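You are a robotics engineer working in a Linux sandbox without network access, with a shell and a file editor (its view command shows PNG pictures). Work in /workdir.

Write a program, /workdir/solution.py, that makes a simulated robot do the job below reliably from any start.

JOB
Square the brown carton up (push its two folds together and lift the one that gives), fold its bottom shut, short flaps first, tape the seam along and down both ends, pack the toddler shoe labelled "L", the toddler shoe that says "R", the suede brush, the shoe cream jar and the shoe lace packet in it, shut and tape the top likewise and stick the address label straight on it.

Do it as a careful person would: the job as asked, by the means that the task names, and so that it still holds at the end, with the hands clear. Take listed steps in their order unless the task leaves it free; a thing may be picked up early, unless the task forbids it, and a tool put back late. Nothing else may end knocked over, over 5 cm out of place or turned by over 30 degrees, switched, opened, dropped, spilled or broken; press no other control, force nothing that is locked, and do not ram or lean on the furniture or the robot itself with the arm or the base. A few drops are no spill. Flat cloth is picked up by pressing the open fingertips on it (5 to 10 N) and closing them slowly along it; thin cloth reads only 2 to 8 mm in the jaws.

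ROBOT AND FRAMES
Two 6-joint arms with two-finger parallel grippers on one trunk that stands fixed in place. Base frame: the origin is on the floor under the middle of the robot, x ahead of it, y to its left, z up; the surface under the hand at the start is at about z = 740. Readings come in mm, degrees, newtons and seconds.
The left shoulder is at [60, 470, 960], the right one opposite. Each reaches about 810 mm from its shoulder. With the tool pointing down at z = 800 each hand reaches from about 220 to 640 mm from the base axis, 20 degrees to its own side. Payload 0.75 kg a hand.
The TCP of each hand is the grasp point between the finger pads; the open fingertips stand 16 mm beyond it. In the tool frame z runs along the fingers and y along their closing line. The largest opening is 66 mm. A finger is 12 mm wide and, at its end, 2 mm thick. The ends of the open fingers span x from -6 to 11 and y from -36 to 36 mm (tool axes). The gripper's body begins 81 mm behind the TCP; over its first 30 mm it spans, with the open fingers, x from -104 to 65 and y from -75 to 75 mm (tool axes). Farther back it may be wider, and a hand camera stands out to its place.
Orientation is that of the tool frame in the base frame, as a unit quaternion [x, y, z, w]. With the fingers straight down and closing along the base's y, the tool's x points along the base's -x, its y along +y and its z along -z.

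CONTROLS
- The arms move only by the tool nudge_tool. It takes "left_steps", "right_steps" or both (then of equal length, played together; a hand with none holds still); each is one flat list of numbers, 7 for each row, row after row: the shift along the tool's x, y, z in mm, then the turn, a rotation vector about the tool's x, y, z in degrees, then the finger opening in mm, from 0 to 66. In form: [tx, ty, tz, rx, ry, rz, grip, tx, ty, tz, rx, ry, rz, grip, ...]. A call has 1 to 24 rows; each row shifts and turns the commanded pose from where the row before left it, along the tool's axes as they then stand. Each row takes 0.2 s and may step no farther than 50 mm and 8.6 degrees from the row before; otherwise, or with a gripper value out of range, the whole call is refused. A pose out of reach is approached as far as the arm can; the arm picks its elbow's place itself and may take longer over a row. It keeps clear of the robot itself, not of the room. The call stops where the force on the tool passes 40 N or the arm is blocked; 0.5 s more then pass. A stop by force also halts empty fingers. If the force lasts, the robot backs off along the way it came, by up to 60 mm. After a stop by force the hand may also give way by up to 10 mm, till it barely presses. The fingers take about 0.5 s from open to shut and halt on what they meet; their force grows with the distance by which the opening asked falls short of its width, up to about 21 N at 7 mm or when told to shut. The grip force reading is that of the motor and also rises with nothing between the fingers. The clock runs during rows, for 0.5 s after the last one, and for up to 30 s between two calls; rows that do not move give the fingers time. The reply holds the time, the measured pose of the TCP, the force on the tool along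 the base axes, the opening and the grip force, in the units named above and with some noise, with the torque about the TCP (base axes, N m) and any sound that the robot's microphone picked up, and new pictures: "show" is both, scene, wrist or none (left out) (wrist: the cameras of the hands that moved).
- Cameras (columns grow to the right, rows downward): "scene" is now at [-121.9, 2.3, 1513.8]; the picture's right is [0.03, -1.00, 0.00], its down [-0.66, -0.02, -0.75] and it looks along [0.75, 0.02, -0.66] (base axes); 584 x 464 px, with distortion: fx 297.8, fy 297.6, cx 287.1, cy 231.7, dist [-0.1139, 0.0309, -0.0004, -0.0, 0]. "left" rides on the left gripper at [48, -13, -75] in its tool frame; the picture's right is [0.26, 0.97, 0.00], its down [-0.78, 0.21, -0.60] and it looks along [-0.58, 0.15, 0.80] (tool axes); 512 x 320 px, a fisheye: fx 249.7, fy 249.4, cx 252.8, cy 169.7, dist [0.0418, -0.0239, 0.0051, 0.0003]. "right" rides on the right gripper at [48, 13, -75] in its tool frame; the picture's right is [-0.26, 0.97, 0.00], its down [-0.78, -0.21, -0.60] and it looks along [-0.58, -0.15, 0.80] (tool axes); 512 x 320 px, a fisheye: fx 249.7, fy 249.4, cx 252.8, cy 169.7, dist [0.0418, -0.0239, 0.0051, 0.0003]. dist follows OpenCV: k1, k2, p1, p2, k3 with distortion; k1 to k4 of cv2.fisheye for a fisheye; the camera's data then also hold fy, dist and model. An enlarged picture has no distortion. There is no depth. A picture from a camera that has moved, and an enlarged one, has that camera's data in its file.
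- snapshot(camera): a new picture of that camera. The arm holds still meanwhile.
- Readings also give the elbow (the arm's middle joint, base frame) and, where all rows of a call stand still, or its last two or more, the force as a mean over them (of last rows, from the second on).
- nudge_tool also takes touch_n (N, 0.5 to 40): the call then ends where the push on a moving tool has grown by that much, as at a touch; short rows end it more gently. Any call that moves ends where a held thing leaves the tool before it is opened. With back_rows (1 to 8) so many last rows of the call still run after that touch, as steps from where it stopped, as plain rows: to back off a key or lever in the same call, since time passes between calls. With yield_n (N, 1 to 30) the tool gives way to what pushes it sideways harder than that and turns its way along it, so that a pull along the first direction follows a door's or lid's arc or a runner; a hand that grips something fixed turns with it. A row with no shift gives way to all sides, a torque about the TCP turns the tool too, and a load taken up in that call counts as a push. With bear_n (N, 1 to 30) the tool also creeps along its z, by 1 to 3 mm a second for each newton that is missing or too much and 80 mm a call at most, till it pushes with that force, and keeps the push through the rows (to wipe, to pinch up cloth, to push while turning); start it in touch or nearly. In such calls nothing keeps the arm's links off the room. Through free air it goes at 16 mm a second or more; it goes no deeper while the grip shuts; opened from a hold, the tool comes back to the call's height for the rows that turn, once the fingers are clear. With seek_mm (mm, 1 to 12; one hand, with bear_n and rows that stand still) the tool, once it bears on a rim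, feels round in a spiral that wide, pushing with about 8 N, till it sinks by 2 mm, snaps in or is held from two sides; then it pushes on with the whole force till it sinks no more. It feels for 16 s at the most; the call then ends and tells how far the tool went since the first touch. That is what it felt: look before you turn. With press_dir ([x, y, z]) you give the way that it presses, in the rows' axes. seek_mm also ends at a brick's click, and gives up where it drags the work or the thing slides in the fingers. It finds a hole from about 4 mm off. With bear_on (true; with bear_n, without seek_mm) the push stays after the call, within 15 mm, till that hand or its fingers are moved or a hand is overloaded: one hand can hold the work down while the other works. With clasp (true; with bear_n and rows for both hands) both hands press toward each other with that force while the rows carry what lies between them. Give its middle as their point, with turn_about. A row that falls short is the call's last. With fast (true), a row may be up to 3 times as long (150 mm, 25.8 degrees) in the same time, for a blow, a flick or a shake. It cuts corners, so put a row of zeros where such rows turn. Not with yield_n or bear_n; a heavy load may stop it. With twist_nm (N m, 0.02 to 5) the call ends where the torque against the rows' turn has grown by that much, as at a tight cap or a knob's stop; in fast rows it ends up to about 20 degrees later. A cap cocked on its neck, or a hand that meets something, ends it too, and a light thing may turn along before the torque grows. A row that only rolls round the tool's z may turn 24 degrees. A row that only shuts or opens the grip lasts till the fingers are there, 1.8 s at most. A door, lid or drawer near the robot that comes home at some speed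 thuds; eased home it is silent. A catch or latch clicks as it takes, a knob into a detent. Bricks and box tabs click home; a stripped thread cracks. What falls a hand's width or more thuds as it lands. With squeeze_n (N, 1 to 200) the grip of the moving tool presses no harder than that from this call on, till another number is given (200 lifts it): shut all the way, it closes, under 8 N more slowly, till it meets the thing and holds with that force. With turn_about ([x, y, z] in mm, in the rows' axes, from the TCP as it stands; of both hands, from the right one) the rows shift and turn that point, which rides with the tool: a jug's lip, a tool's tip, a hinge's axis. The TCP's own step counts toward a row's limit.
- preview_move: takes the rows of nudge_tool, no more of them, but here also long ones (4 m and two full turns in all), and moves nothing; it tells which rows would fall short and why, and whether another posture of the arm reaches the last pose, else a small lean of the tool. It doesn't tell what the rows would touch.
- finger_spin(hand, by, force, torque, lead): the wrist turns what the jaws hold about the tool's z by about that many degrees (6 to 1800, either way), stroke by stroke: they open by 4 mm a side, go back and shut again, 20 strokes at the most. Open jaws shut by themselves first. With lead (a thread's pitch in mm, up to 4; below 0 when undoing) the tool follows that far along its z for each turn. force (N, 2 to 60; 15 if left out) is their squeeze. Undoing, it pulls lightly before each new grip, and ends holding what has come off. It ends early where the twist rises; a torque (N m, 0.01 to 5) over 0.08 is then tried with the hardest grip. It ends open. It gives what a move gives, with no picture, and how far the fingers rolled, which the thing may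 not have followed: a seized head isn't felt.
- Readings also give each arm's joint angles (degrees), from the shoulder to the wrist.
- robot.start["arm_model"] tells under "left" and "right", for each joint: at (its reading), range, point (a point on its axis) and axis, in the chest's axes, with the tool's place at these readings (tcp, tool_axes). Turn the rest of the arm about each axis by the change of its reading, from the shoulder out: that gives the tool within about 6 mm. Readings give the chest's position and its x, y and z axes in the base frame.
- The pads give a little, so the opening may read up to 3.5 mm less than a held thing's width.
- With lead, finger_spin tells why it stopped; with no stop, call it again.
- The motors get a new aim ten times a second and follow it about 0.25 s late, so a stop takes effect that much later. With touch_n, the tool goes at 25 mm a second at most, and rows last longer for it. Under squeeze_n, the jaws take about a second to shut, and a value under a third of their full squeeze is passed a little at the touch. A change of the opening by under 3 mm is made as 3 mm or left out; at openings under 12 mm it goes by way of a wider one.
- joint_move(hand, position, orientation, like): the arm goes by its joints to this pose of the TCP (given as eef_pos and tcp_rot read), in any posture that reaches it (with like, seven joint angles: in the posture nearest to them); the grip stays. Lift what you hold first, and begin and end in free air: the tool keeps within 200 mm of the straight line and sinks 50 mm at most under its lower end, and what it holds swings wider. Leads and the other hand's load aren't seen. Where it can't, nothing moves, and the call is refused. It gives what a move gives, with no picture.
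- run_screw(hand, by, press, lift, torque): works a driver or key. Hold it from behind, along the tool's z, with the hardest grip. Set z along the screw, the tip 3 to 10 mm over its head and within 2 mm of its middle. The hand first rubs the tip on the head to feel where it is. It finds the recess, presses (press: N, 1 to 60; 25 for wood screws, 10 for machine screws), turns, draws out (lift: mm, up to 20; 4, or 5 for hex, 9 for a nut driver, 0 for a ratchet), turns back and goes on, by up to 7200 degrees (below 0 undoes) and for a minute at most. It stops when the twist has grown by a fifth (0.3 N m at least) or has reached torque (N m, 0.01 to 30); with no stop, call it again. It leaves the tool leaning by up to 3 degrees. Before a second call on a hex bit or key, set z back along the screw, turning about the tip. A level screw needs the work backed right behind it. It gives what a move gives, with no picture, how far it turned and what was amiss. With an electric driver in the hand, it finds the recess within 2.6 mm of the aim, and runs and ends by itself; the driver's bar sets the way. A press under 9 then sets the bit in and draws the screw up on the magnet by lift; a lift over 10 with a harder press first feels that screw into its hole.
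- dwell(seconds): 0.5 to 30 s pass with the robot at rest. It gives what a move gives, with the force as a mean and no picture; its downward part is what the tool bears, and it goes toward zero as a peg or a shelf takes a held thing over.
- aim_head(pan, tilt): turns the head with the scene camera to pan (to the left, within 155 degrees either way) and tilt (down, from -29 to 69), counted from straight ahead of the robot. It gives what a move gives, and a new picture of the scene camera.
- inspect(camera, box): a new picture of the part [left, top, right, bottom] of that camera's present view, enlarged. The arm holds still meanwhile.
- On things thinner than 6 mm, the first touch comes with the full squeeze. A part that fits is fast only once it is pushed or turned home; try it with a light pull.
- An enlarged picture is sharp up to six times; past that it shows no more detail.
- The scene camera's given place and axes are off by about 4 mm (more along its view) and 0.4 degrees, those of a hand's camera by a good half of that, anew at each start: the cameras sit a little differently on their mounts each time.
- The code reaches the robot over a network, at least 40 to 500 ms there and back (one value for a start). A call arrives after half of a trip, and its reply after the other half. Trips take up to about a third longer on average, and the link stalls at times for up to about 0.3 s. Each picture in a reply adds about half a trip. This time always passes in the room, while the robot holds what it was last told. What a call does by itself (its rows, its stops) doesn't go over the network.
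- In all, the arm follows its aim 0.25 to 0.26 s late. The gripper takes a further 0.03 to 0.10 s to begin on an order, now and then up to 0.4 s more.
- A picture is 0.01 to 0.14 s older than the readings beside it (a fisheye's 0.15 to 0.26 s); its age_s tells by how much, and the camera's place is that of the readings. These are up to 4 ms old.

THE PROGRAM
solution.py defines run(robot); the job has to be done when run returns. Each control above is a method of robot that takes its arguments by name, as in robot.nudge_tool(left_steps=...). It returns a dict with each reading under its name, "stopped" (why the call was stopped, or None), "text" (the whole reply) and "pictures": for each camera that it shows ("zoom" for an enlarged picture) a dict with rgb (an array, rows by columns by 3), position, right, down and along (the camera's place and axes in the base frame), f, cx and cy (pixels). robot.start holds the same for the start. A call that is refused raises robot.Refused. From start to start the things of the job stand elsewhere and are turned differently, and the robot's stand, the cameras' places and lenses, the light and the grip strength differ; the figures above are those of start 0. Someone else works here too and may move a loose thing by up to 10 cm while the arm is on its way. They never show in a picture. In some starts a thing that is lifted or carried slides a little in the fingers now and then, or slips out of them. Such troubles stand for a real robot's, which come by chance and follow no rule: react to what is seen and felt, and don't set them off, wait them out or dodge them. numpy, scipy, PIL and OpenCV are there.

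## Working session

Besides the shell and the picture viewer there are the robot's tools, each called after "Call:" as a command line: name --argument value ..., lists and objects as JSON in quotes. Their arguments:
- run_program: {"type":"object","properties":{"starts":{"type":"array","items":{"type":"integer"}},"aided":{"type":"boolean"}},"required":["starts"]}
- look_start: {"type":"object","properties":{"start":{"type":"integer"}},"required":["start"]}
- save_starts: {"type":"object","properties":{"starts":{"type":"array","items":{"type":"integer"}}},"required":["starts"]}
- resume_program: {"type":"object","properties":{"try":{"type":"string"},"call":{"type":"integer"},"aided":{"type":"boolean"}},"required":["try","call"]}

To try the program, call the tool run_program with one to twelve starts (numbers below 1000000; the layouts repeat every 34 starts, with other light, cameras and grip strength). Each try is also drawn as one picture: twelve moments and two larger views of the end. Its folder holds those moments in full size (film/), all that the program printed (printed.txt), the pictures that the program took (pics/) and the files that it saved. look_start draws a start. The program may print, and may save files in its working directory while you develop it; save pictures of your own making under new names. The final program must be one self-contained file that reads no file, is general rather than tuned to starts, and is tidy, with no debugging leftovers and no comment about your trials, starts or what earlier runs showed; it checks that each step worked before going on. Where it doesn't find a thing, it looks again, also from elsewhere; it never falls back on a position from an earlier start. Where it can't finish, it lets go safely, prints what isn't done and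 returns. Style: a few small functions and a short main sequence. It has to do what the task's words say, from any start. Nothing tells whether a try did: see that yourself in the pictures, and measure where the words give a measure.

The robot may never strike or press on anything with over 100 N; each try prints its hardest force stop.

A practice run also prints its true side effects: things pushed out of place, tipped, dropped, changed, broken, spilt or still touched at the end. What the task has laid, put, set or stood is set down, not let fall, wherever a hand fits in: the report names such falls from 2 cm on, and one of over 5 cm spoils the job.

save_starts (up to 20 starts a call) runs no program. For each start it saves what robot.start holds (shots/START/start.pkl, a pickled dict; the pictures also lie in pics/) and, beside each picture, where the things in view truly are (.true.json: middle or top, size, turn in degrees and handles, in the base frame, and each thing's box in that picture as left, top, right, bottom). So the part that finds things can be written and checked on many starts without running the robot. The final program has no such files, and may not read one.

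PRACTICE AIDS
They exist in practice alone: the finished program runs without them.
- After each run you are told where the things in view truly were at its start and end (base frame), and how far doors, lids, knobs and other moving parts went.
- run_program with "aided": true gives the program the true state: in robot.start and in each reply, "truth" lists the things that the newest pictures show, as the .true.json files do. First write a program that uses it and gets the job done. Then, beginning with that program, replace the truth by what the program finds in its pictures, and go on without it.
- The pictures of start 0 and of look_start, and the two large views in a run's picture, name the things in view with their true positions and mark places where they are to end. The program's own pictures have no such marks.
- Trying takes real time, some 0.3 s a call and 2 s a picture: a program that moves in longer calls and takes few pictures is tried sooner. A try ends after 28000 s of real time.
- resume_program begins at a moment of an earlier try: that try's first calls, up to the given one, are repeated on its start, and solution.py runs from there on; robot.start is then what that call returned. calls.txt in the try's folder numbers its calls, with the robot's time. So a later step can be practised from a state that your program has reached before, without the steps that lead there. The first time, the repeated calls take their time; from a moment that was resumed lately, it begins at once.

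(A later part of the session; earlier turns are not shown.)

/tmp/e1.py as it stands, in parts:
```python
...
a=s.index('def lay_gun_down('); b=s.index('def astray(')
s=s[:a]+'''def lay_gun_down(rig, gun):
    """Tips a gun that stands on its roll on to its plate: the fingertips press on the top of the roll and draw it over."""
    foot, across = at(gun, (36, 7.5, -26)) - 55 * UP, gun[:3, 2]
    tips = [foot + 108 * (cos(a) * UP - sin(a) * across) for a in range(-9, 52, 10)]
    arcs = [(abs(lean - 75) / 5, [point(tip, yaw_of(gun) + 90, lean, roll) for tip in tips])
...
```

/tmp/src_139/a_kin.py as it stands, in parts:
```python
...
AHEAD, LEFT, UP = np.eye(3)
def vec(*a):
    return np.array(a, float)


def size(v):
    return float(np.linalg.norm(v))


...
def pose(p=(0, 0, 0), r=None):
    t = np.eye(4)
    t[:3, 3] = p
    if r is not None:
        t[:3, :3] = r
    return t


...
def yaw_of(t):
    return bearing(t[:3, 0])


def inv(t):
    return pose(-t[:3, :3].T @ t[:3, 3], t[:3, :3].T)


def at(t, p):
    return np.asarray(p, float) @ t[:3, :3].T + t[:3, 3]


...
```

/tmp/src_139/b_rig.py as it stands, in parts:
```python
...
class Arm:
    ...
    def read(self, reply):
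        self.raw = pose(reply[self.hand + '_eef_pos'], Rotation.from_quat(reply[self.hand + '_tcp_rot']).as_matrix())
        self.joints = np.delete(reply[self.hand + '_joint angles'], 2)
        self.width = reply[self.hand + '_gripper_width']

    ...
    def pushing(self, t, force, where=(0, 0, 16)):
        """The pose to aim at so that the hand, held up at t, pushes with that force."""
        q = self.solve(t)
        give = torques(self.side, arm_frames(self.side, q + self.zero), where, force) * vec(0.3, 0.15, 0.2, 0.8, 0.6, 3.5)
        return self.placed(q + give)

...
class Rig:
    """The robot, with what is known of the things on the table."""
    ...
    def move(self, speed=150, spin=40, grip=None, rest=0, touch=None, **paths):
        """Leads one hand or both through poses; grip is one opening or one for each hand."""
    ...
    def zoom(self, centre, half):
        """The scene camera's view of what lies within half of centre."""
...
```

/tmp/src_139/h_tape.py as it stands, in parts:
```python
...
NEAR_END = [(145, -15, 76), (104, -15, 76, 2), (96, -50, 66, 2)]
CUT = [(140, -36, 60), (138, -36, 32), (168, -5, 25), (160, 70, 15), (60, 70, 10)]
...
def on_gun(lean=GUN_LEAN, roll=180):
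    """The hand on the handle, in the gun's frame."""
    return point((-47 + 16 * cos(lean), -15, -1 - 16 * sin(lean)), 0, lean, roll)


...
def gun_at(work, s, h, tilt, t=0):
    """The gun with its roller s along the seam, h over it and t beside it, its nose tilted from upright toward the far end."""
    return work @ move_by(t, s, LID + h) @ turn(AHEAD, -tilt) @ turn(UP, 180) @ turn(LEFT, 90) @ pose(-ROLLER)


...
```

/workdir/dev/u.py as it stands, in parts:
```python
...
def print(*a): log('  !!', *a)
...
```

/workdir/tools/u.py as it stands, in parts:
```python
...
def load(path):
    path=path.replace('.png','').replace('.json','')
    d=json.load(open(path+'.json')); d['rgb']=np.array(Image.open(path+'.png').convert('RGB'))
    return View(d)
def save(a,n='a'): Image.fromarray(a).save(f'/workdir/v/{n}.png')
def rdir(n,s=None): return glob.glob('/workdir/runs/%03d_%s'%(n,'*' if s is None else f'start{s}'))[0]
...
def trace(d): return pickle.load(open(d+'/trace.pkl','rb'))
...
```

View /workdir/runs/140_start6807/film.png

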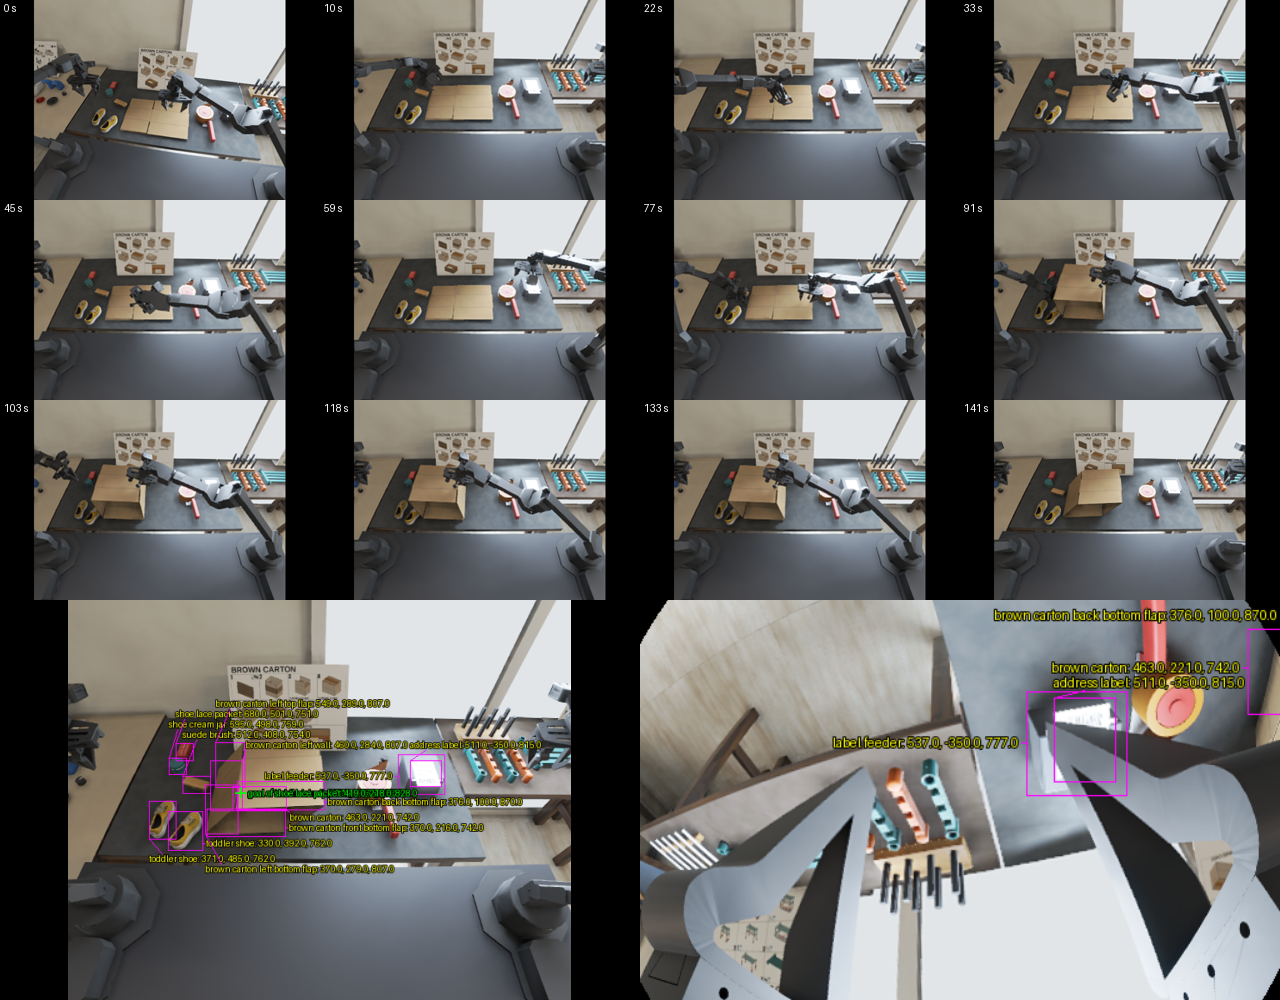

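```bash
cd /workdir; ls runs/140*/pics | grep zoom.png | tr '\n' ' '; python3 - <<'E'
from PIL import Image
import glob
exec(open('/workdir/tools/u.py').read())
T=trace(rdir(140,'6807'))
for e in T:
    if e['n'] in (54,58,62):
        print(e['n'])
        for t in e['r']['truth']:
            if 'carton' in t['name']: print('   ',t['name'],t.get('centre',t.get('top')),t.get('now'),t.get('tilt'))
f=sorted(glob.glob('runs/140*/pics/*zoom.png'))
f=[x for x in f if int(x.split('/')[-1][:3])>=48][:4]; print(f)
o=Image.new('RGB',(1400,1050))
for i,n in enumerate(f): o.paste(Image.open(n).convert('RGB').resize((700,525)),(i%2*700,i//2*525))
o.save('v/a.png')
E
```

```text
004_zoom.png 005_zoom.png 045_zoom.png 046_zoom.png 047_zoom.png 055_zoom.png 067_zoom.png 072_zoom.png 074_zoom.png 077_zoom.png 083_zoom.png 084_zoom.png 088_zoom.png 089_zoom.png 092_zoom.png 095_zoom.png 096_zoom.png 100_zoom.png 101_zoom.png 54
    brown carton [443.0, 211.0, 743.0] None 0
    brown carton inside [398.0, 210.0, 829.0] None None
    brown carton right wall [443.0, 15.0, 782.0] 28.1 None
    brown carton left wall [443.0, 257.0, 787.0] 28.1 None
    brown carton back wall [443.0, 61.0, 826.0] 151.9 None
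    brown carton left bottom flap [353.0, 257.0, 787.0] 0.0 None
    brown carton right bottom flap [353.0, 15.0, 782.0] -0.0 None
    brown carton back bottom flap [349.0, 61.0, 826.0] 0.0 None
    brown carton right top flap [533.0, 15.0, 782.0] -0.0 None
    brown carton left top flap [533.0, 257.0, 787.0] 0.0 None
58
    brown carton [443.0, 209.0, 752.0] None 5
    brown carton inside [398.0, 201.0, 839.0] None None
    brown carton left wall [440.0, 328.0, 850.0] 93.6 None
    brown carton back wall [442.0, 205.0, 926.0] 86.4 None
    brown carton right wall [445.0, 85.0, 828.0] 93.6 None
    brown carton back bottom flap [349.0, 203.0, 926.0] 0.0 None
    brown carton left bottom flap [350.0, 326.0, 850.0] 0.0 None
    brown carton right bottom flap [355.0, 84.0, 828.0] -0.0 None
    brown carton left top flap [530.0, 330.0, 850.0] 0.0 None
    brown carton back top flap [536.0, 206.0, 926.0] 0.0 None
62
    brown carton [442.0, 209.0, 752.0] None 5
    brown carton inside [398.0, 200.0, 839.0] None None
    brown carton left wall [440.0, 335.0, 850.0] 98.2 None
    brown carton back wall [442.0, 218.0, 926.0] 81.8 None
    brown carton right wall [445.0, 92.0, 829.0] 98.2 None
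    brown carton left bottom flap [350.0, 333.0, 850.0] 0.0 None
    brown carton back bottom flap [348.0, 216.0, 926.0] 0.0 None
    brown carton left top flap [530.0, 336.0, 850.0] 0.0 None
    brown carton right bottom flap [355.0, 90.0, 828.0] -0.0 None
    brown carton back top flap [536.0, 220.0, 926.0] 0.0 None
['runs/140_start6807/pics/055_zoom.png', 'runs/140_start6807/pics/067_zoom.png', 'runs/140_start6807/pics/072_zoom.png', 'runs/140_start6807/pics/074_zoom.png']
```

View /workdir/v/a.png

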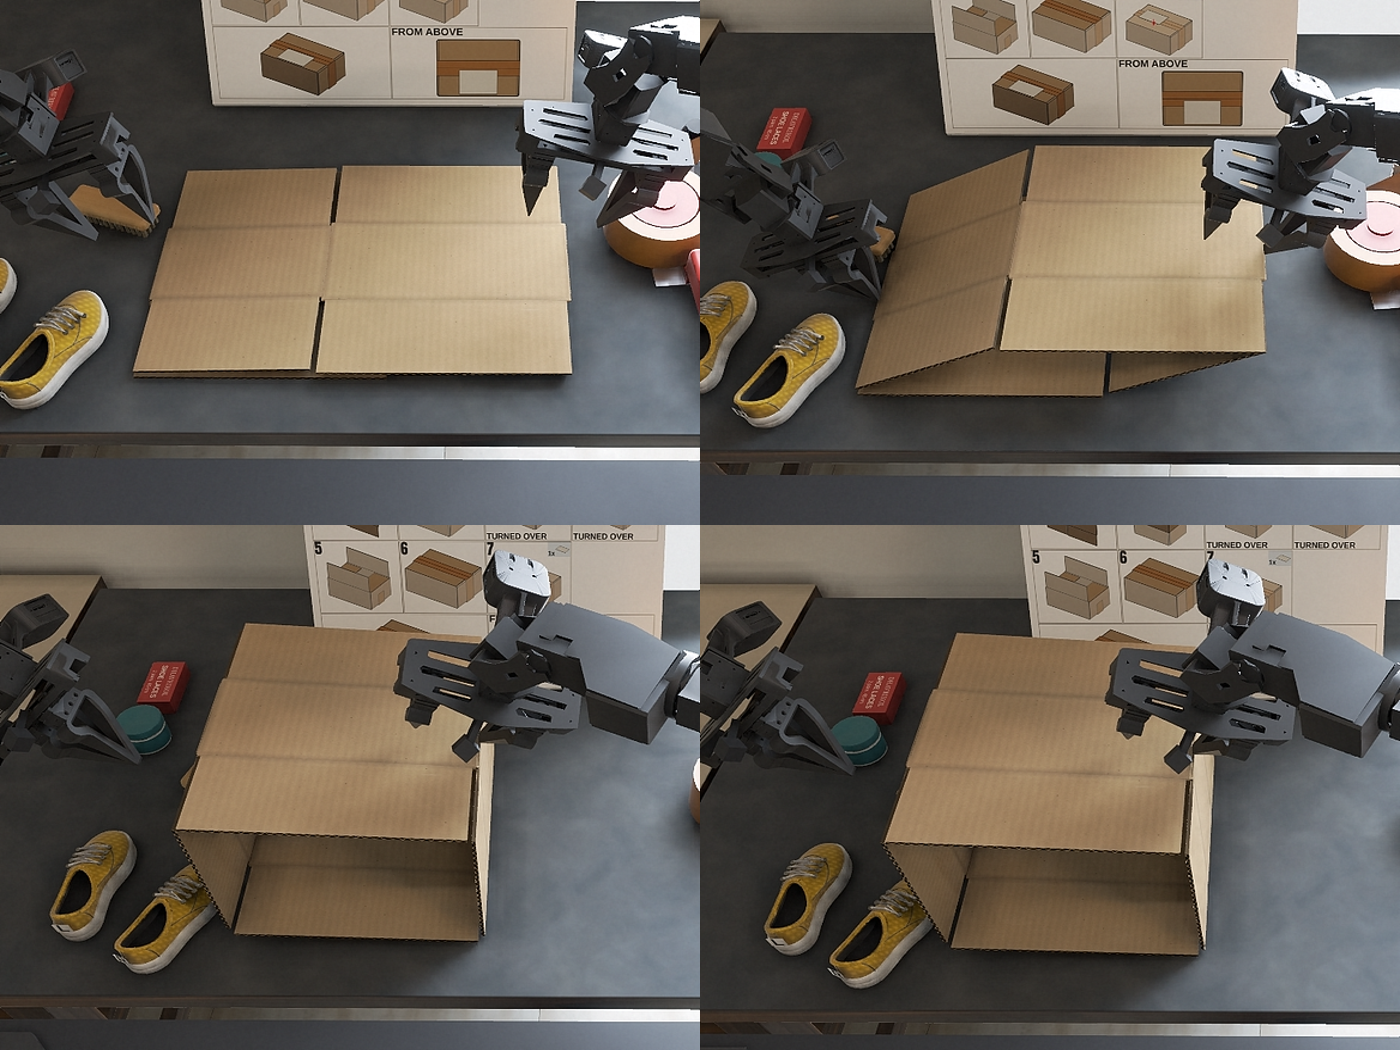

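```bash
cd /workdir; cat > solution.py <<'E'
def run(robot):
    print(robot.start['text'][:1500])
    r = robot.inspect(camera='scene', box=[130, 100, 430, 340])
    for t in r.get('truth', []):
        if 'gun' in t['name'] or t['name'] in ('brown carton', 'brown carton inside'): print(t['name'], t.get('centre', t.get('top')), t.get('yaw'), t.get('tilt'))
    robot.snapshot(camera='scene'); robot.snapshot(camera='right'); robot.snapshot(camera='left')
    print(robot.dwell(seconds=1)['text'][:1500])
E
sed -n 24,86p src/j_plan.py; sed -n 135,192p src/b_rig.py
```

```text
    for hand, side in SIDE.items():
        yield ease(rig, hand, [on_short(work, side, a) for a in (30, 70, 124)])
        yield ease(rig, hand, [on_long_edge(work, side, a) for a in (0, 45, 90)])
    yield ease(rig, 'left', [wedge(work, 10, 60, 14), wedge(work, 0, -35)], 66)


def packing_eases(rig, work):
    for name in set(WANTED['left']) - set(rig.packed):
        yield room(1, plan_lowering(work, kind_of(name), rig.packed, 0)) + 2


def turning_eases(rig, high, low):
    for hand, side in SIDE.items():
        way = [raised(clasp(turned(high, low, a), side, a, 25 * (a % 180 == 0)), -20 * (a == 180)) for a in range(0, 181, 20)]
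        yield ease(rig, hand, way, 66 * (side > 0), least=-8 * (side > 0))


def upright_eases(rig, high, low):
    yield from turning_eases(rig, high, low)
    yield from shutting_eases(rig, low)
    yield from packing_eases(rig, low)


def lying_eases(rig, flat, work):
    """The room for each of the moves that square the flat carton and stand it up at the place."""
    yield clear_of_things(rig, corners([flat_box(flat), box(flat, (-137, -124, 0), (137, 124, 177))], 25)) - 5
    yield 2 * room(-1, [at_right_fold(flat, 90)]) - 28
    yield ease(rig, 'left', [at_left_fold(flat, a, 10) for a in (0, 64, 90)], least=-6)
    yield ease(rig, 'right', [at_right_fold(flat, a, 18 * (a == 0) - 5) for a in range(0, 89, 22)], 60, least=-2)
    for hand, side in SIDE.items():
        yield ease(rig, hand, lying_short(flat, side)[::3] + lying_short(flat, side)[-1:], least=-5)
    yield ease(rig, 'left', [on_tube(flat)])
    yield ease(rig, 'left', before_flap(flat, on_long_flap()), 40)
    yield ease(rig, 'left', raising(flat, work), 0, on_long_flap(), shell((-88, -123, -137), (88, 123, 0), 45))


def best_place(places, eases):
    """The place whose least ease, less its cost, is greatest; places are (cost, pose)."""
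    best, top = None, -np.inf
    for cost, place in sorted(places, key=lambda p: p[0]):
        merit = 15 - cost
        for value in eases(place) if merit > top else ():
            merit = min(merit, value - cost)
            if merit <= top:
                break
        if merit > top:
            best, top = place, merit
    return best


def choose_work_place(rig, height, usual, eases):
    places = [(abs(x - usual[0]) / 15 + abs(y - usual[1]) / 30 + abs(yaw - yaw_of(USUAL)) / 3, spot(x, y, yaw, height))
              for x, y, yaw in product(range(345, 416, 10), range(-55, 126, 15), range(46, 71, 4))]
    with rig.without('carton'):
        return best_place(places, eases)


def choose_flat_place(rig, flat, work):
    """Where to square the carton: where it lies if there is room enough."""
    places = [(0, flat)] + [(9 + abs(x - 400) / 40 + abs(dy) / 30 + abs(yaw - yaw_of(flat)) / 10, spot(x, flat[1, 3] + dy, yaw))
                            for x, dy, yaw in product(range(355, 491, 15), range(-60, 41, 10), range(-10, 21, 5))]
    with rig.without('carton'):
        return best_place(places, lambda place: lying_eases(rig, place, work))
    @contextmanager
    def without(self, name):
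        """Leaves that thing out of what is in the way."""
        kept = self.blocks.pop(name, [])
        try:
            yield
        finally:
            self.blocks.setdefault(name, kept)

    def call(self, control, **args):
        try:
            reply = getattr(self.robot, control)(**args)
        except self.robot.Refused as refusal:
            raise Refusal(f'{control} was refused: {refusal}')
        if 'left_eef_pos' in reply:
            for arm in self.arms.values():
                arm.read(reply)
        if reply.get('stopped'):
            for hand, arm in self.arms.items():
                arm.sent = arm.raw
                if hand + '_steps' in args or hand == args.get('hand'):
                    arm.rebase()
            raise Trouble(reply['stopped'])
        return reply

    def move(self, speed=150, spin=40, grip=None, rest=0, touch=None, **paths):
        """Leads one hand or both through poses; grip is one opening or one for each hand."""
        paths = {self.arms[hand]: [p] if isinstance(p, np.ndarray) else p for hand, p in paths.items()}
        for arm in paths if grip is not None else []:
            arm.grip = grip[arm.hand] if isinstance(grip, dict) else grip
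        steps = [[arm.aim for arm in paths]]
        for k in range(max(map(len, paths.values()))):
            legs = [(a, p[min(k, len(p) - 1)]) for a, p in zip(steps[-1], paths.values())]
            n = 1 + int(max(max(gap(a, b) / min(speed / 5, 35), size(twist(a, b)) / min(spin / 5, 6.5)) for a, b in legs) - 1e-6)
            steps += [[blend(a, b, (i + 1) / n) for a, b in legs] for i in range(n)]
        rows, steps = {arm.hand + '_steps': [] for arm in paths}, steps[1:] + steps[-1:] * rest
        with tentatively(*paths):
            while steps:
                if any(arm.whirls(t) for arm, t in zip(paths, steps[0])):
                    steps.insert(0, [blend(arm.aim, t, 0.5) for arm, t in zip(paths, steps[0])])
                    continue
                goals = {arm: arm.lead(t) for arm, t in zip(paths, steps.pop(0))}
                n = 1 + int(max(max(gap(arm.sent, t) / 48, size(twist(arm.sent, t)) / 8.4) for arm, t in goals.items()))
                for arm, t in goals.items():
                    rows[arm.hand + '_steps'] += arm.rows_to(t, n)
        options = {'touch_n': touch} if touch else {}
        for k in range(0, len(next(iter(rows.values()))), 24):
            self.call('nudge_tool', **{name: sum(r[k:k + 24], []) for name, r in rows.items()}, **options)

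    def settle(self, *hands, tries=2):
        """Takes out what is left between aim and pose in free air."""
        for _ in range(tries):
            off = [arm for arm in map(self.arms.get, hands) if gap(arm.tcp, arm.aim) > 1.5]
            for arm in off:
                arm.trim = arm.trim + np.clip(0.9 * (arm.q - arm.solve(arm.tcp)), -2, 2)
            if off:
                self.move(rest=1, **{arm.hand: arm.aim for arm in off})
```

Call:
resume_program --try "139_start6807" --call 172 --aided true

```text
start 6807: the program ran to its end; ended at 329 s after 5 calls; force stops 1, the hardest at 40 N; side effects: pc gun is still touched; picture: runs/141_start6807/film.png
truly, at the start (base frame, mm): toddler shoe middle [371.0, 485.0, 762.0], turned 0.0 degrees; brown carton inside top [396.0, 200.0, 828.0], turned -90.0 degrees; toddler shoe middle [330.0, 391.0, 762.0], turned -23.0 degrees; suede brush middle [506.0, 379.0, 754.0], turned -109.0 degrees; shoe cream jar middle [595.0, 498.0, 759.0], turned -172.0 degrees; shoe lace packet middle [680.0, 501.0, 751.0], turned -179.0 degrees; address label middle [511.0, -350.0, 815.0], turned -90.0 degrees; brown carton back bottom flap middle [347.0, 30.0, 752.0], turned to 0.0 degrees (shut 90.0, open 0.0); brown carton back wall middle [441.0, 30.0, 752.0], turned to 178.0 degrees (shut 90.0, open 0.0); brown carton back top flap middle [535.0, 30.0, 752.0], turned to 0.0 degrees (shut 90.0, open 0.0); brown carton front bottom flap middle [347.0, 200.0, 742.0], turned to 0.0 degrees (shut 90.0, open 0.0); red tape gun middle [455.0, -198.0, 769.0], turned 5.0 degrees; brown carton left bottom flap middle [351.0, 235.0, 749.0], turned to 0.0 degrees (shut 90.0, open 0.0); brown carton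 left wall middle [441.0, 235.0, 749.0], turned to 2.0 degrees (shut 90.0, open 0.0); brown carton front top flap middle [535.0, 200.0, 742.0], turned to 0.0 degrees (shut 90.0, open 0.0); brown carton left top flap middle [531.0, 235.0, 749.0], turned to 0.0 degrees (shut 90.0, open 0.0)
truly, at the end (base frame, mm): brown carton middle [327.0, -68.0, 876.0], turned -29.0 degrees; toddler shoe middle [371.0, 485.0, 762.0], turned 0.0 degrees; brown carton inside top [370.0, 7.0, 921.0], turned -29.0 degrees; toddler shoe middle [330.0, 391.0, 762.0], turned -23.0 degrees; suede brush middle [506.0, 380.0, 754.0], turned -108.0 degrees; shoe cream jar middle [595.0, 498.0, 759.0], turned -172.0 degrees; shoe lace packet middle [680.0, 501.0, 751.0], turned -179.0 degrees; address label middle [511.0, -350.0, 815.0], turned -90.0 degrees; brown carton right bottom flap middle [442.0, -31.0, 923.0], turned to 90.0 degrees (shut 90.0, open 0.0); brown carton back bottom flap middle [397.0, 42.0, 927.0], turned to 90.3 degrees (shut 90.0, open 0.0); red tape gun middle [148.0, 149.0, 959.0], turned -31.0 degrees; brown carton front bottom flap middle [348.0, -30.0, 927.0], turned to 90.2 degrees (shut 90.0, open 0.0); brown carton back wall middle [418.0, 80.0, 876.0], turned to 92.3 degrees (shut 90.0, open 0.0); brown carton right wall middle [479.0, -54.0, 876.0], turned to 87.7 degrees (shut 90.0, open 0.0); brown carton left bottom flap middle [303.0, 43.0, 923.0], turned to 90.0 degrees (shut 90.0, open 0.0); brown carton back top flap middle [418.0, 79.0, 783.0], turned to 1.3 degrees (shut 90.0, open 0.0)
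truly, parts that move: brown carton back bottom flap turns from 90 (shut) to 0 (open) degrees: 0 at the start, -4.7 to 90.3 on the way, 90.3 at the end; brown carton back wall turns from 90 (shut) to 0 (open) degrees: 178 at the start, 83.8 to 178 on the way, 92.3 at the end; brown carton back top flap turns from 90 (shut) to 0 (open) degrees: 0 at the start, -0.2 to 5.5 on the way, 1.3 at the end; brown carton front bottom flap turns from 90 (shut) to 0 (open) degrees: 0 at the start, -1.4 to 90.3 on the way, 90.2 at the end; brown carton left bottom flap turns from 90 (shut) to 0 (open) degrees: 0 at the start, 0 to 119.6 on the way, 90 at the end; brown carton left wall turns from 90 (shut) to 0 (open) degrees: 2 at the start, 2 to 96.2 on the way, 87.7 at the end; brown carton front top flap turns from 90 (shut) to 0 (open) degrees: 0 at the start, -2.9 to 2.1 on the way, 1 at the end; brown carton left top flap turns from 90 (shut) to 0 (open) degrees: 0 at the start, 0 to 0 on the way, 0 at the end
time_s: 327.1
left_eef_pos: [417.3, 3.6, 931.5]
left_tcp_rot: [-0.426, 0.754, -0.279, -0.416]
left_contact_force: [-4.3, 2.0, 0.4]
left_wrist_torque: [0.0, -0.12, 0.09]
left_gripper_width: 0.0
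left_gripper_force: 25.7
left_joint angles: [35.6, 44.5, 0.0, 65.3, 63.7, 72.8, 72.2]
left_elbow: [265.0, 323.0, 1132.1]
right_eef_pos: [120.4, 165.1, 950.2]
right_tcp_rot: [0.619, -0.455, 0.295, -0.568]
right_contact_force: [3.5, -12.2, -2.8]
right_wrist_torque: [0.17, 0.3, 0.28]
right_gripper_width: 21.7
right_gripper_force: 33.0
right_joint angles: [101.9, 54.2, 0.0, 55.5, -84.7, 73.2, 26.5]
right_elbow: [3.0, -197.9, 1087.1]
right joints allow a turn about the tool's z of: [150.0, -200.0]
chest position: [-0.0, -0.0, 959.9]
chest axes: [[1.0, 0.0, 0.0], [0.0, 1.0, 0.0], [0.0, 0.0, 1.0]]
head pan, tilt: [-0.1, 52.1]
heard: rip
stops so far: 1, the hardest at 40 N
stopped in row 5 (right hand): the force on the tool passed its limit at 40 N (the readings are from after the stop); the commanded pose is now the measured one
brown carton [327.0, -68.0, 876.0] -29.0 90
brown carton inside [370.0, 7.0, 921.0] -29.0 None
red tape gun [148.0, 149.0, 959.0] -31.0 87
time_s: 329.3
left_eef_pos: [417.4, 3.6, 931.7]
left_tcp_rot: [-0.426, 0.754, -0.279, -0.415]
left_contact_force: [-2.9, 1.5, -0.3]
left_mean force: [-3.26, 2.38, 0.02]
left_wrist_torque: [-0.07, -0.04, 0.1]
left_gripper_width: 0.0
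left_gripper_force: 25.8
left_joint angles: [35.6, 44.4, 0.0, 65.2, 63.7, 72.8, 72.2]
left_elbow: [265.0, 323.0, 1132.1]
right_eef_pos: [119.9, 165.2, 950.4]
right_tcp_rot: [0.619, -0.457, 0.294, -0.568]
right_contact_force: [3.1, -10.9, -3.5]
right_mean force: [3.22, -11.68, -2.74]
right_wrist_torque: [0.24, 0.27, 0.28]
right_gripper_width: 21.7
right_gripper_force: 32.8
right_joint angles: [102.0, 54.2, 0.0, 55.3, -84.6, 73.3, 26.5]
right_elbow: [2.0, -198.1, 1086.9]
chest position: [-0.0, -0.0, 959.9]
chest axes: [[1.0, 0.0, 0.0], [0.0, 1.0, 0.0], [0.0, 0.0, 1.0]]
head pan, tilt: [-0.1, 52.1]
stops so far: 1, the hardest at 40 N
```

```bash
cd /workdir; grep -l "" runs/1[01]*/log.txt runs/09*/log.txt 2>/dev/null | wc -l; grep -H "STOP" runs/09*/log.txt runs/1[012]*/log.txt | grep -i "roll\|bring" | cut -c1-200 | tail -20; python3 - <<'E'
exec(open('/workdir/tools/u.py').read())
import glob,pickle
for d in sorted(glob.glob('runs/1[012]*'))[-60:]:
    try: T=pickle.load(open(d+'/trace.pkl','rb'))
    except Exception: continue
    out=[]
    for i,e in enumerate(T):
        if 'roll_down' in e['at'] : out.append('%.0f'%size(e['r']['right_contact_force'])); last=i
        elif out and i<=last+2: out.append('c%.0f'%size(e['r']['right_contact_force']))
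    if out: print(d[5:], ' '.join(out))
E
sed -n 1,63p src/b_rig.py
```

```text
76
runs/092_start63/log.txt:   #201 STOP ['roll_tape', 'dev_roll', 'roll', 'move'] stopped in row 6 (right hand): the force on the tool passed its limit at 40 N (the readings are from after the stop); th
runs/093_start63/log.txt:   #199 STOP ['roll_tape', 'dev_roll', 'roll', 'move'] stopped in row 6 (right hand): the force on the tool passed its limit at 40 N (the readings are from after the stop); th
runs/094_start63/log.txt:   #201 STOP ['roll_tape', 'dev_roll', 'roll', 'move'] stopped in row 8 (right hand): the force on the tool passed its limit at 40 N (the readings are from after the stop); th
runs/101_start140/log.txt:   #349 STOP ['tape_seam', 'put_gun', 'bring_gun_back', 'move'] stopped in row 6 (right hand): the held thing left the tool; the commanded pose is now the measured one
111_start144 15 18 18 c13 c9
112_start1019 11 16 15 c13 c11
113_start1021 12 18 17 c13 c13 12 18 18 c13 c12
113_start1025 6 22 20 c15 c14 14 19 18 c15 c9
113_start1027 16 20 19 c14 c15 12 18 18 c14 c9
113_start1029 15 18 18 c14 c14 12 18 18 c14 c13
113_start1032 12 18 17 c12 c13 10 16 16 c13 c6
114_start1003 13 18 17 c14 c10 15 18 18 c12 c8 12 18 18 c14 c7 14 20 18 c14 c9
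114_start1034 14 21 21 c13 c14 13 18 18 c15 c12
114_start1036 16 21 18 c14 c13
114_start1038 15 19 18 c13 c12 15 19 19 c15 c9
114_start1039 15 20 19 c14 c11
114_start1040 15 19 20 c13 c14 12 19 18 c14 c12
114_start1041 10 18 16 c13 c12 13 17 18 c13 c11 11 17 17 c11 c10
114_start1042 13 18 15 c13 c11 12 17 17 c13 c9
116_start1003 14 18 18 c14 c10
117_start1036 13 20 19 c13 c13 13 18 18 c14 c12
117_start1039 15 19 17 c13 c14 4 20 18 c13 c11
117_start1043 15 20 19 c11 c9 13 19 18 c14 c11
117_start1045 11 19 19 c13 c11 12 18 17 c13 c12
117_start1046 12 19 20 c14 c12 13 19 18 c13 c11
117_start1047 18 20 19 c14 c10 16 20 19 c15 c14
117_start1048 14 18 15 c11 c11 12 17 17 c12 c9 10 17 16 c13 c6 11 17 16 c13 c12 13 19 17 c13 c12 13 19 18 c13 c12
121_start2042 16 21 19 c13 c14 13 19 17 c14 c13
121_start2044 14 19 17 c13 c12 12 19 18 c12 c11
121_start2046 10 21 20 c15 c14 12 17 16 c13 c8
121_start2048 12 20 19 c13 c12 13 18 18 c14 c13
121_start2050 7 22 20 c14 c15 17 21 19 c13 c13
121_start2051 15 19 18 c14 c13 11 17 17 c14 c12
121_start2102 13 20 20 c12 c12 12 17 17 c15 c12
123_start3422 12 19 18 c13 c12
123_start3456 14 18 18 c12 c12


# ---------------------------------------------------------------- moving the arms

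class Arm:
    """One arm: what it reads, what it was told, and how its true pose differs from the reading."""

    def __init__(self, hand, reply):
        self.hand, self.side = hand, SIDE[hand]
        self.zero, self.shift, self.mount = np.zeros(6), np.zeros(3), pose()
        self.drag, self.trim = np.zeros(6), np.zeros(6)
        self.grip = 66.0
        self.unload()
        self.read(reply)
        self.rebase()

    def unload(self):
        """The burden is the weight in the hand, with where it acts; the cargo is the outline of what is held."""
        self.burden, self.cargo = np.zeros(4), np.zeros((0, 3))

    def read(self, reply):
        self.raw = pose(reply[self.hand + '_eef_pos'], Rotation.from_quat(reply[self.hand + '_tcp_rot']).as_matrix())
        self.joints = np.delete(reply[self.hand + '_joint angles'], 2)
        self.width = reply[self.hand + '_gripper_width']

    def rebase(self):
        self.sent, self.aim, self.q = self.raw, self.tcp, self.joints.copy()

    def placed(self, q):
        return shifted(arm_frames(self.side, q + self.zero)[-1], self.shift)

    def error(self, q):
        """What turns a pose as read at the joint angles q into the true one."""
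        return self.placed(q) @ inv(arm_frames(self.side, q)[-1])

    @property
    def tcp(self):
        return self.error(self.joints) @ self.raw

    def solve(self, t):
        qs = [q - self.zero for q in postures(self.side, shifted(t, -self.shift))]
        if not qs or joint_room(nearest(qs, self.q)) < 0:
            raise Refusal(f'a place is out of reach of the {self.hand} arm')
        return nearest(qs, self.q)

    def whirls(self, t):
        """Whether the step to t turns a joint too far for one row; with a straight elbow, its friction would read as a blow."""
        most = np.interp(self.q[2], (48, 80), (4, 16))
        return np.abs(self.solve(t) - self.q).max() > most and gap(self.aim, t) + size(twist(self.aim, t)) > 0.5

    def lead(self, t):
        """The pose to ask for so that the soft joints, with their friction and load, come to rest at t."""
        q = self.solve(t)
        self.drag = np.clip(self.drag + (q - self.q) / 0.4, -1, 1)
        self.trim = self.trim * np.exp(-np.abs(q - self.q).max() / 15)
        self.q, self.aim = q, t
        f = arm_frames(self.side, q)
        held = torques(self.side, f, self.burden[:3], -UP * self.burden[3])
        load = held[1] + sum(m * size(f[i][:2, 3] - f[0][:2, 3]) for i, m in ((2, 0.0085), (4, 0.0060), (6, 0.0045)))
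        friction = vec(0.13, 0.58 + 0.09 * load, 0.42 + 0.15 * held[2], 0.05, 0.3, 0.15)
        sag = vec(0, 0.28 + 0.18 * load, 0.25, 0, 0.05, 0) + held * vec(0, 0.06, 0.25, 1.2, 1.1, 5.5)
        return arm_frames(self.side, q - sag + friction * self.drag + self.trim)[-1]
```

View /workdir/runs/141_start6807/film.png

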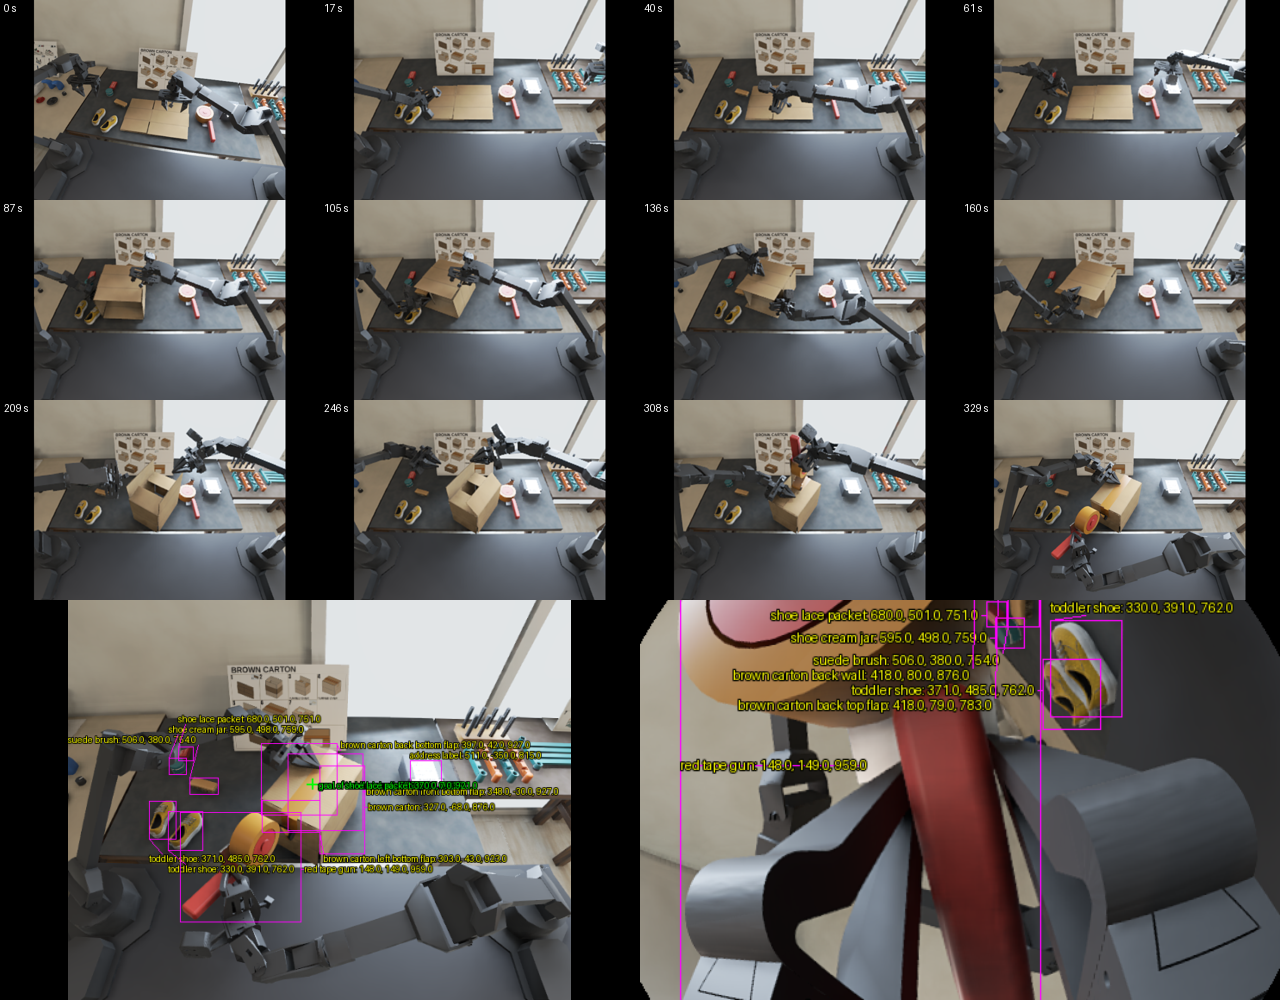

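Call:
resume_program --try "139_start6807" --call 175 --aided true

```text
start 6807: the program ran to its end; ended at 333 s after 5 calls; force stops 4, the hardest at 40 N; side effects: pc gun is still touched; picture: runs/142_start6807/film.png
truly, at the start (base frame, mm): toddler shoe middle [371.0, 485.0, 762.0], turned 0.0 degrees; brown carton inside top [396.0, 200.0, 828.0], turned -90.0 degrees; toddler shoe middle [330.0, 391.0, 762.0], turned -23.0 degrees; suede brush middle [506.0, 379.0, 754.0], turned -109.0 degrees; shoe cream jar middle [595.0, 498.0, 759.0], turned -172.0 degrees; shoe lace packet middle [680.0, 501.0, 751.0], turned -179.0 degrees; address label middle [511.0, -350.0, 815.0], turned -90.0 degrees; brown carton back bottom flap middle [347.0, 30.0, 752.0], turned to 0.0 degrees (shut 90.0, open 0.0); brown carton back wall middle [441.0, 30.0, 752.0], turned to 178.0 degrees (shut 90.0, open 0.0); brown carton back top flap middle [535.0, 30.0, 752.0], turned to 0.0 degrees (shut 90.0, open 0.0); brown carton front bottom flap middle [347.0, 200.0, 742.0], turned to 0.0 degrees (shut 90.0, open 0.0); red tape gun middle [455.0, -198.0, 769.0], turned 5.0 degrees; brown carton left bottom flap middle [351.0, 235.0, 749.0], turned to 0.0 degrees (shut 90.0, open 0.0); brown carton left wall middle [441.0, 235.0, 749.0], turned to 2.0 degrees (shut 90.0, open 0.0); brown carton front top flap middle [535.0, 200.0, 742.0], turned to 0.0 degrees (shut 90.0, open 0.0); brown carton left top flap middle [531.0, 235.0, 749.0], turned to 0.0 degrees (shut 90.0, open 0.0)
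truly, at the end (base frame, mm): brown carton middle [331.0, -71.0, 876.0], turned -29.0 degrees; toddler shoe middle [371.0, 485.0, 762.0], turned 0.0 degrees; brown carton inside top [373.0, 5.0, 921.0], turned -29.0 degrees; toddler shoe middle [330.0, 391.0, 762.0], turned -23.0 degrees; suede brush middle [506.0, 380.0, 754.0], turned -108.0 degrees; shoe cream jar middle [595.0, 498.0, 759.0], turned -172.0 degrees; shoe lace packet middle [680.0, 501.0, 751.0], turned -179.0 degrees; address label middle [511.0, -350.0, 815.0], turned -90.0 degrees; brown carton back bottom flap middle [399.0, 40.0, 927.0], turned to 90.2 degrees (shut 90.0, open 0.0); brown carton right bottom flap middle [445.0, -33.0, 923.0], turned to 90.0 degrees (shut 90.0, open 0.0); red tape gun middle [161.0, 136.0, 902.0], turned -33.0 degrees; brown carton front bottom flap middle [352.0, -33.0, 927.0], turned to 90.2 degrees (shut 90.0, open 0.0); brown carton back wall middle [420.0, 78.0, 876.0], turned to 92.3 degrees (shut 90.0, open 0.0); brown carton right wall middle [482.0, -55.0, 876.0], turned to 87.7 degrees (shut 90.0, open 0.0); brown carton left bottom flap middle [306.0, 40.0, 923.0], turned to 90.0 degrees (shut 90.0, open 0.0); brown carton left wall middle [269.0, 63.0, 876.0], turned to 87.7 degrees (shut 90.0, open 0.0)
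truly, parts that move: brown carton back bottom flap turns from 90 (shut) to 0 (open) degrees: 0 at the start, 0 to 90.3 on the way, 90.2 at the end; brown carton back wall turns from 90 (shut) to 0 (open) degrees: 178 at the start, 92.3 to 178 on the way, 92.3 at the end; brown carton back top flap turns from 90 (shut) to 0 (open) degrees: 0 at the start, 0 to 1.3 on the way, 1.2 at the end; brown carton front bottom flap turns from 90 (shut) to 0 (open) degrees: 0 at the start, 0 to 90.2 on the way, 90.2 at the end; brown carton left bottom flap turns from 90 (shut) to 0 (open) degrees: 0 at the start, 0 to 90 on the way, 90 at the end; brown carton left wall turns from 90 (shut) to 0 (open) degrees: 2 at the start, 2 to 87.7 on the way, 87.7 at the end; brown carton front top flap turns from 90 (shut) to 0 (open) degrees: 0 at the start, 0 to 0 on the way, 0 at the end; brown carton left top flap turns from 90 (shut) to 0 (open) degrees: 0 at the start, 0 to 0 on the way, 0 at the end
time_s: 331.1
left_eef_pos: [417.4, 3.6, 931.8]
left_tcp_rot: [-0.425, 0.754, -0.28, -0.415]
left_contact_force: [-2.6, 0.8, -0.9]
left_wrist_torque: [-0.06, -0.02, 0.07]
left_gripper_width: 0.0
left_gripper_force: 25.7
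left_joint angles: [35.6, 44.4, 0.0, 65.2, 63.6, 72.8, 72.2]
left_elbow: [265.0, 323.0, 1132.1]
right_eef_pos: [132.3, 151.1, 900.4]
right_tcp_rot: [0.645, -0.496, 0.252, -0.525]
right_contact_force: [2.9, -11.0, -2.2]
right_wrist_torque: [0.16, 0.52, 0.18]
right_gripper_width: 21.7
right_gripper_force: 33.0
right_joint angles: [100.2, 52.5, 0.0, 63.2, -79.2, 67.5, 32.7]
right_elbow: [11.0, -199.9, 1095.1]
right joints allow a turn about the tool's z of: [140.0, -200.0]
chest position: [-0.0, -0.0, 959.9]
chest axes: [[1.0, 0.0, 0.0], [0.0, 1.0, 0.0], [0.0, 0.0, 1.0]]
head pan, tilt: [-0.1, 52.1]
stops so far: 4, the hardest at 40 N
stopped in row 4 (right hand): the force on the tool passed its limit at 40 N (the readings are from after the stop); the commanded pose is now the measured one
brown carton [331.0, -71.0, 876.0] -29.0 90
brown carton inside [373.0, 5.0, 921.0] -29.0 None
red tape gun [161.0, 136.0, 902.0] -33.0 81
time_s: 333.1
left_eef_pos: [417.4, 3.5, 931.8]
left_tcp_rot: [-0.425, 0.754, -0.28, -0.415]
left_contact_force: [-2.6, 1.1, -0.8]
left_mean force: [-1.64, 1.0, 0.0]
left_wrist_torque: [-0.06, -0.01, 0.07]
left_gripper_width: 0.0
left_gripper_force: 25.9
left_joint angles: [35.6, 44.5, 0.0, 65.2, 63.6, 72.8, 72.2]
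left_elbow: [265.0, 323.0, 1132.1]
right_eef_pos: [132.0, 151.4, 900.9]
right_tcp_rot: [0.644, -0.496, 0.252, -0.525]
right_contact_force: [3.0, -9.3, -2.6]
right_mean force: [2.5, -10.63, -2.39]
right_wrist_torque: [0.2, 0.49, 0.14]
right_gripper_width: 21.7
right_gripper_force: 33.1
right_joint angles: [100.2, 52.6, 0.0, 63.1, -79.2, 67.5, 32.7]
right_elbow: [11.0, -199.9, 1095.1]
chest position: [-0.0, -0.0, 959.9]
chest axes: [[1.0, 0.0, 0.0], [0.0, 1.0, 0.0], [0.0, 0.0, 1.0]]
head pan, tilt: [-0.1, 52.1]
stops so far: 4, the hardest at 40 N
```

```bash
cd /workdir; sed -n 118,134p src/b_rig.py; python3 tools/mk.py final; cat >> solution.py <<'E'


def run(robot):
    np.set_printoptions(precision=0, suppress=True)
    rig = Rig(robot)
    rig.right.grip = rig.left.grip = 0
    rig.hold = on_gun(); rig.right.burden = vec(*at(inv(rig.hold), (25, 0, -4)), 4)
    work = rig.right.tcp @ inv(gun_at(pose(), 124, -24, 76) @ rig.hold)
    print('work', work[:3, 3], np.round(work[:3, 2], 2) * 100, yaw_of(work))
    for key, speed in [(NEAR_END[1], 14), (NEAR_END[2], 14), (CUT[0], 20), (CUT[1], 20), (CUT[2], 36), (CUT[3], 36), (CUT[4], 36)]:
        way = [rig.right.pushing(gun_at(work, *key) @ rig.hold, 0 * UP)]
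        for _ in range(2):
            try:
                rig.move(right=way, speed=speed, spin=10, rest=1); ok = 'ok'
            except Trouble as t: ok = str(t)[:70]
            r = robot.dwell(seconds=0.5)
            print(key, ok, r['right_contact_force'], r['right_eef_pos'], r['right_joint angles'][3], r.get('heard'))
            if ok == 'ok': break
    robot.inspect(camera='scene', box=[200, 130, 400, 290])
E
```

```text
        for tree, way, ok in zip(trees, ways, joined):
            tree += [way] * ok
    raise Trouble(f'the {arm.hand} arm finds no free way')


class Rig:
    """The robot, with what is known of the things on the table."""

    def __init__(self, robot):
        self.robot = robot
        self.arms = {hand: Arm(hand, robot.start) for hand in SIDE}
        self.left, self.right = self.arms.values()
        self.head_mount, self.overview = pose(), None
        self.blocks, self.places, self.packed, self.flaws = {}, {}, [], []
        self.carton = self.leaflet = self.work = self.gun_home = self.fallen_from = self.hold = self.holder = self.labelling = None
        self.fails = 0
```

Call:
resume_program --try "139_start6807" --call 172 --aided true

```text
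start 6807: the program ran to its end; ended at 359 s after 16 calls; force stops 1, the hardest at 40 N; side effects: pc carton back bottom is still touched; pc gun is still touched; picture: runs/143_start6807/film.png
truly, at the start (base frame, mm): toddler shoe middle [371.0, 485.0, 762.0], turned 0.0 degrees; brown carton inside top [396.0, 200.0, 828.0], turned -90.0 degrees; toddler shoe middle [330.0, 391.0, 762.0], turned -23.0 degrees; suede brush middle [506.0, 379.0, 754.0], turned -109.0 degrees; shoe cream jar middle [595.0, 498.0, 759.0], turned -172.0 degrees; shoe lace packet middle [680.0, 501.0, 751.0], turned -179.0 degrees; address label middle [511.0, -350.0, 815.0], turned -90.0 degrees; brown carton back bottom flap middle [347.0, 30.0, 752.0], turned to 0.0 degrees (shut 90.0, open 0.0); brown carton back wall middle [441.0, 30.0, 752.0], turned to 178.0 degrees (shut 90.0, open 0.0); brown carton back top flap middle [535.0, 30.0, 752.0], turned to 0.0 degrees (shut 90.0, open 0.0); brown carton front bottom flap middle [347.0, 200.0, 742.0], turned to 0.0 degrees (shut 90.0, open 0.0); red tape gun middle [455.0, -198.0, 769.0], turned 5.0 degrees; brown carton left bottom flap middle [351.0, 235.0, 749.0], turned to 0.0 degrees (shut 90.0, open 0.0); brown carton left wall middle [441.0, 235.0, 749.0], turned to 2.0 degrees (shut 90.0, open 0.0); brown carton front top flap middle [535.0, 200.0, 742.0], turned to 0.0 degrees (shut 90.0, open 0.0); brown carton left top flap middle [531.0, 235.0, 749.0], turned to 0.0 degrees (shut 90.0, open 0.0)
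truly, at the end (base frame, mm): brown carton middle [345.0, -79.0, 876.0], turned -29.0 degrees; toddler shoe middle [371.0, 485.0, 762.0], turned 0.0 degrees; brown carton inside top [387.0, -3.0, 921.0], turned -29.0 degrees; toddler shoe middle [330.0, 391.0, 762.0], turned -23.0 degrees; suede brush middle [506.0, 380.0, 754.0], turned -108.0 degrees; shoe cream jar middle [595.0, 498.0, 759.0], turned -172.0 degrees; shoe lace packet middle [680.0, 501.0, 751.0], turned -179.0 degrees; address label middle [511.0, -350.0, 815.0], turned -90.0 degrees; brown carton back bottom flap middle [413.0, 32.0, 927.0], turned to 90.2 degrees (shut 90.0, open 0.0); brown carton right bottom flap middle [460.0, -41.0, 923.0], turned to 90.0 degrees (shut 90.0, open 0.0); brown carton front bottom flap middle [366.0, -41.0, 927.0], turned to 90.2 degrees (shut 90.0, open 0.0); red tape gun middle [346.0, 50.0, 1140.0], turned -49.0 degrees; brown carton back wall middle [434.0, 70.0, 876.0], turned to 92.3 degrees (shut 90.0, open 0.0); brown carton left bottom flap middle [320.0, 32.0, 923.0], turned to 90.0 degrees (shut 90.0, open 0.0); brown carton right wall middle [497.0, -63.0, 876.0], turned to 87.7 degrees (shut 90.0, open 0.0); brown carton left wall middle [283.0, 54.0, 876.0], turned to 87.7 degrees (shut 90.0, open 0.0)
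truly, parts that move: brown carton back bottom flap turns from 90 (shut) to 0 (open) degrees: 0 at the start, 0 to 90.3 on the way, 90.2 at the end; brown carton back wall turns from 90 (shut) to 0 (open) degrees: 178 at the start, 92.3 to 178 on the way, 92.3 at the end; brown carton back top flap turns from 90 (shut) to 0 (open) degrees: 0 at the start, 0 to 1.3 on the way, 1.3 at the end; brown carton front bottom flap turns from 90 (shut) to 0 (open) degrees: 0 at the start, 0 to 90.2 on the way, 90.2 at the end; brown carton left bottom flap turns from 90 (shut) to 0 (open) degrees: 0 at the start, 0 to 90 on the way, 90 at the end; brown carton left wall turns from 90 (shut) to 0 (open) degrees: 2 at the start, 2 to 87.7 on the way, 87.7 at the end; brown carton front top flap turns from 90 (shut) to 0 (open) degrees: 0 at the start, 0 to 0 on the way, 0 at the end; brown carton left top flap turns from 90 (shut) to 0 (open) degrees: 0 at the start, 0 to 0 on the way, 0 at the end
work [379.  13. 843.] [  2.   6. 100.] 60.83086507987574
(104, -15, 76, 2) ok [-5.2, 15.8, -7.1] [134.5, 159.3, 981.7] 59.3 None
(96, -50, 66, 2) ok [-2.7, 12.9, -8.6] [156.9, 147.9, 975.2] 66.6 None
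(140, -36, 60) ok [0.3, -1.4, -3.3] [129.9, 162.7, 1011.9] 56.5 None
(138, -36, 32) ok [-0.3, 13.3, -4.6] [198.2, 126.0, 1059.4] 70.6 None
(168, -5, 25) ok [-0.4, 10.9, -4.6] [193.3, 131.2, 1105.0] 62.7 None
(160, 70, 15) ok [-0.9, -0.4, -8.6] [228.3, 113.8, 1187.0] 49.0 None
(60, 70, 10) ok [5.6, 14.0, 2.6] [331.8, 58.5, 1180.8] 60.7 None
```

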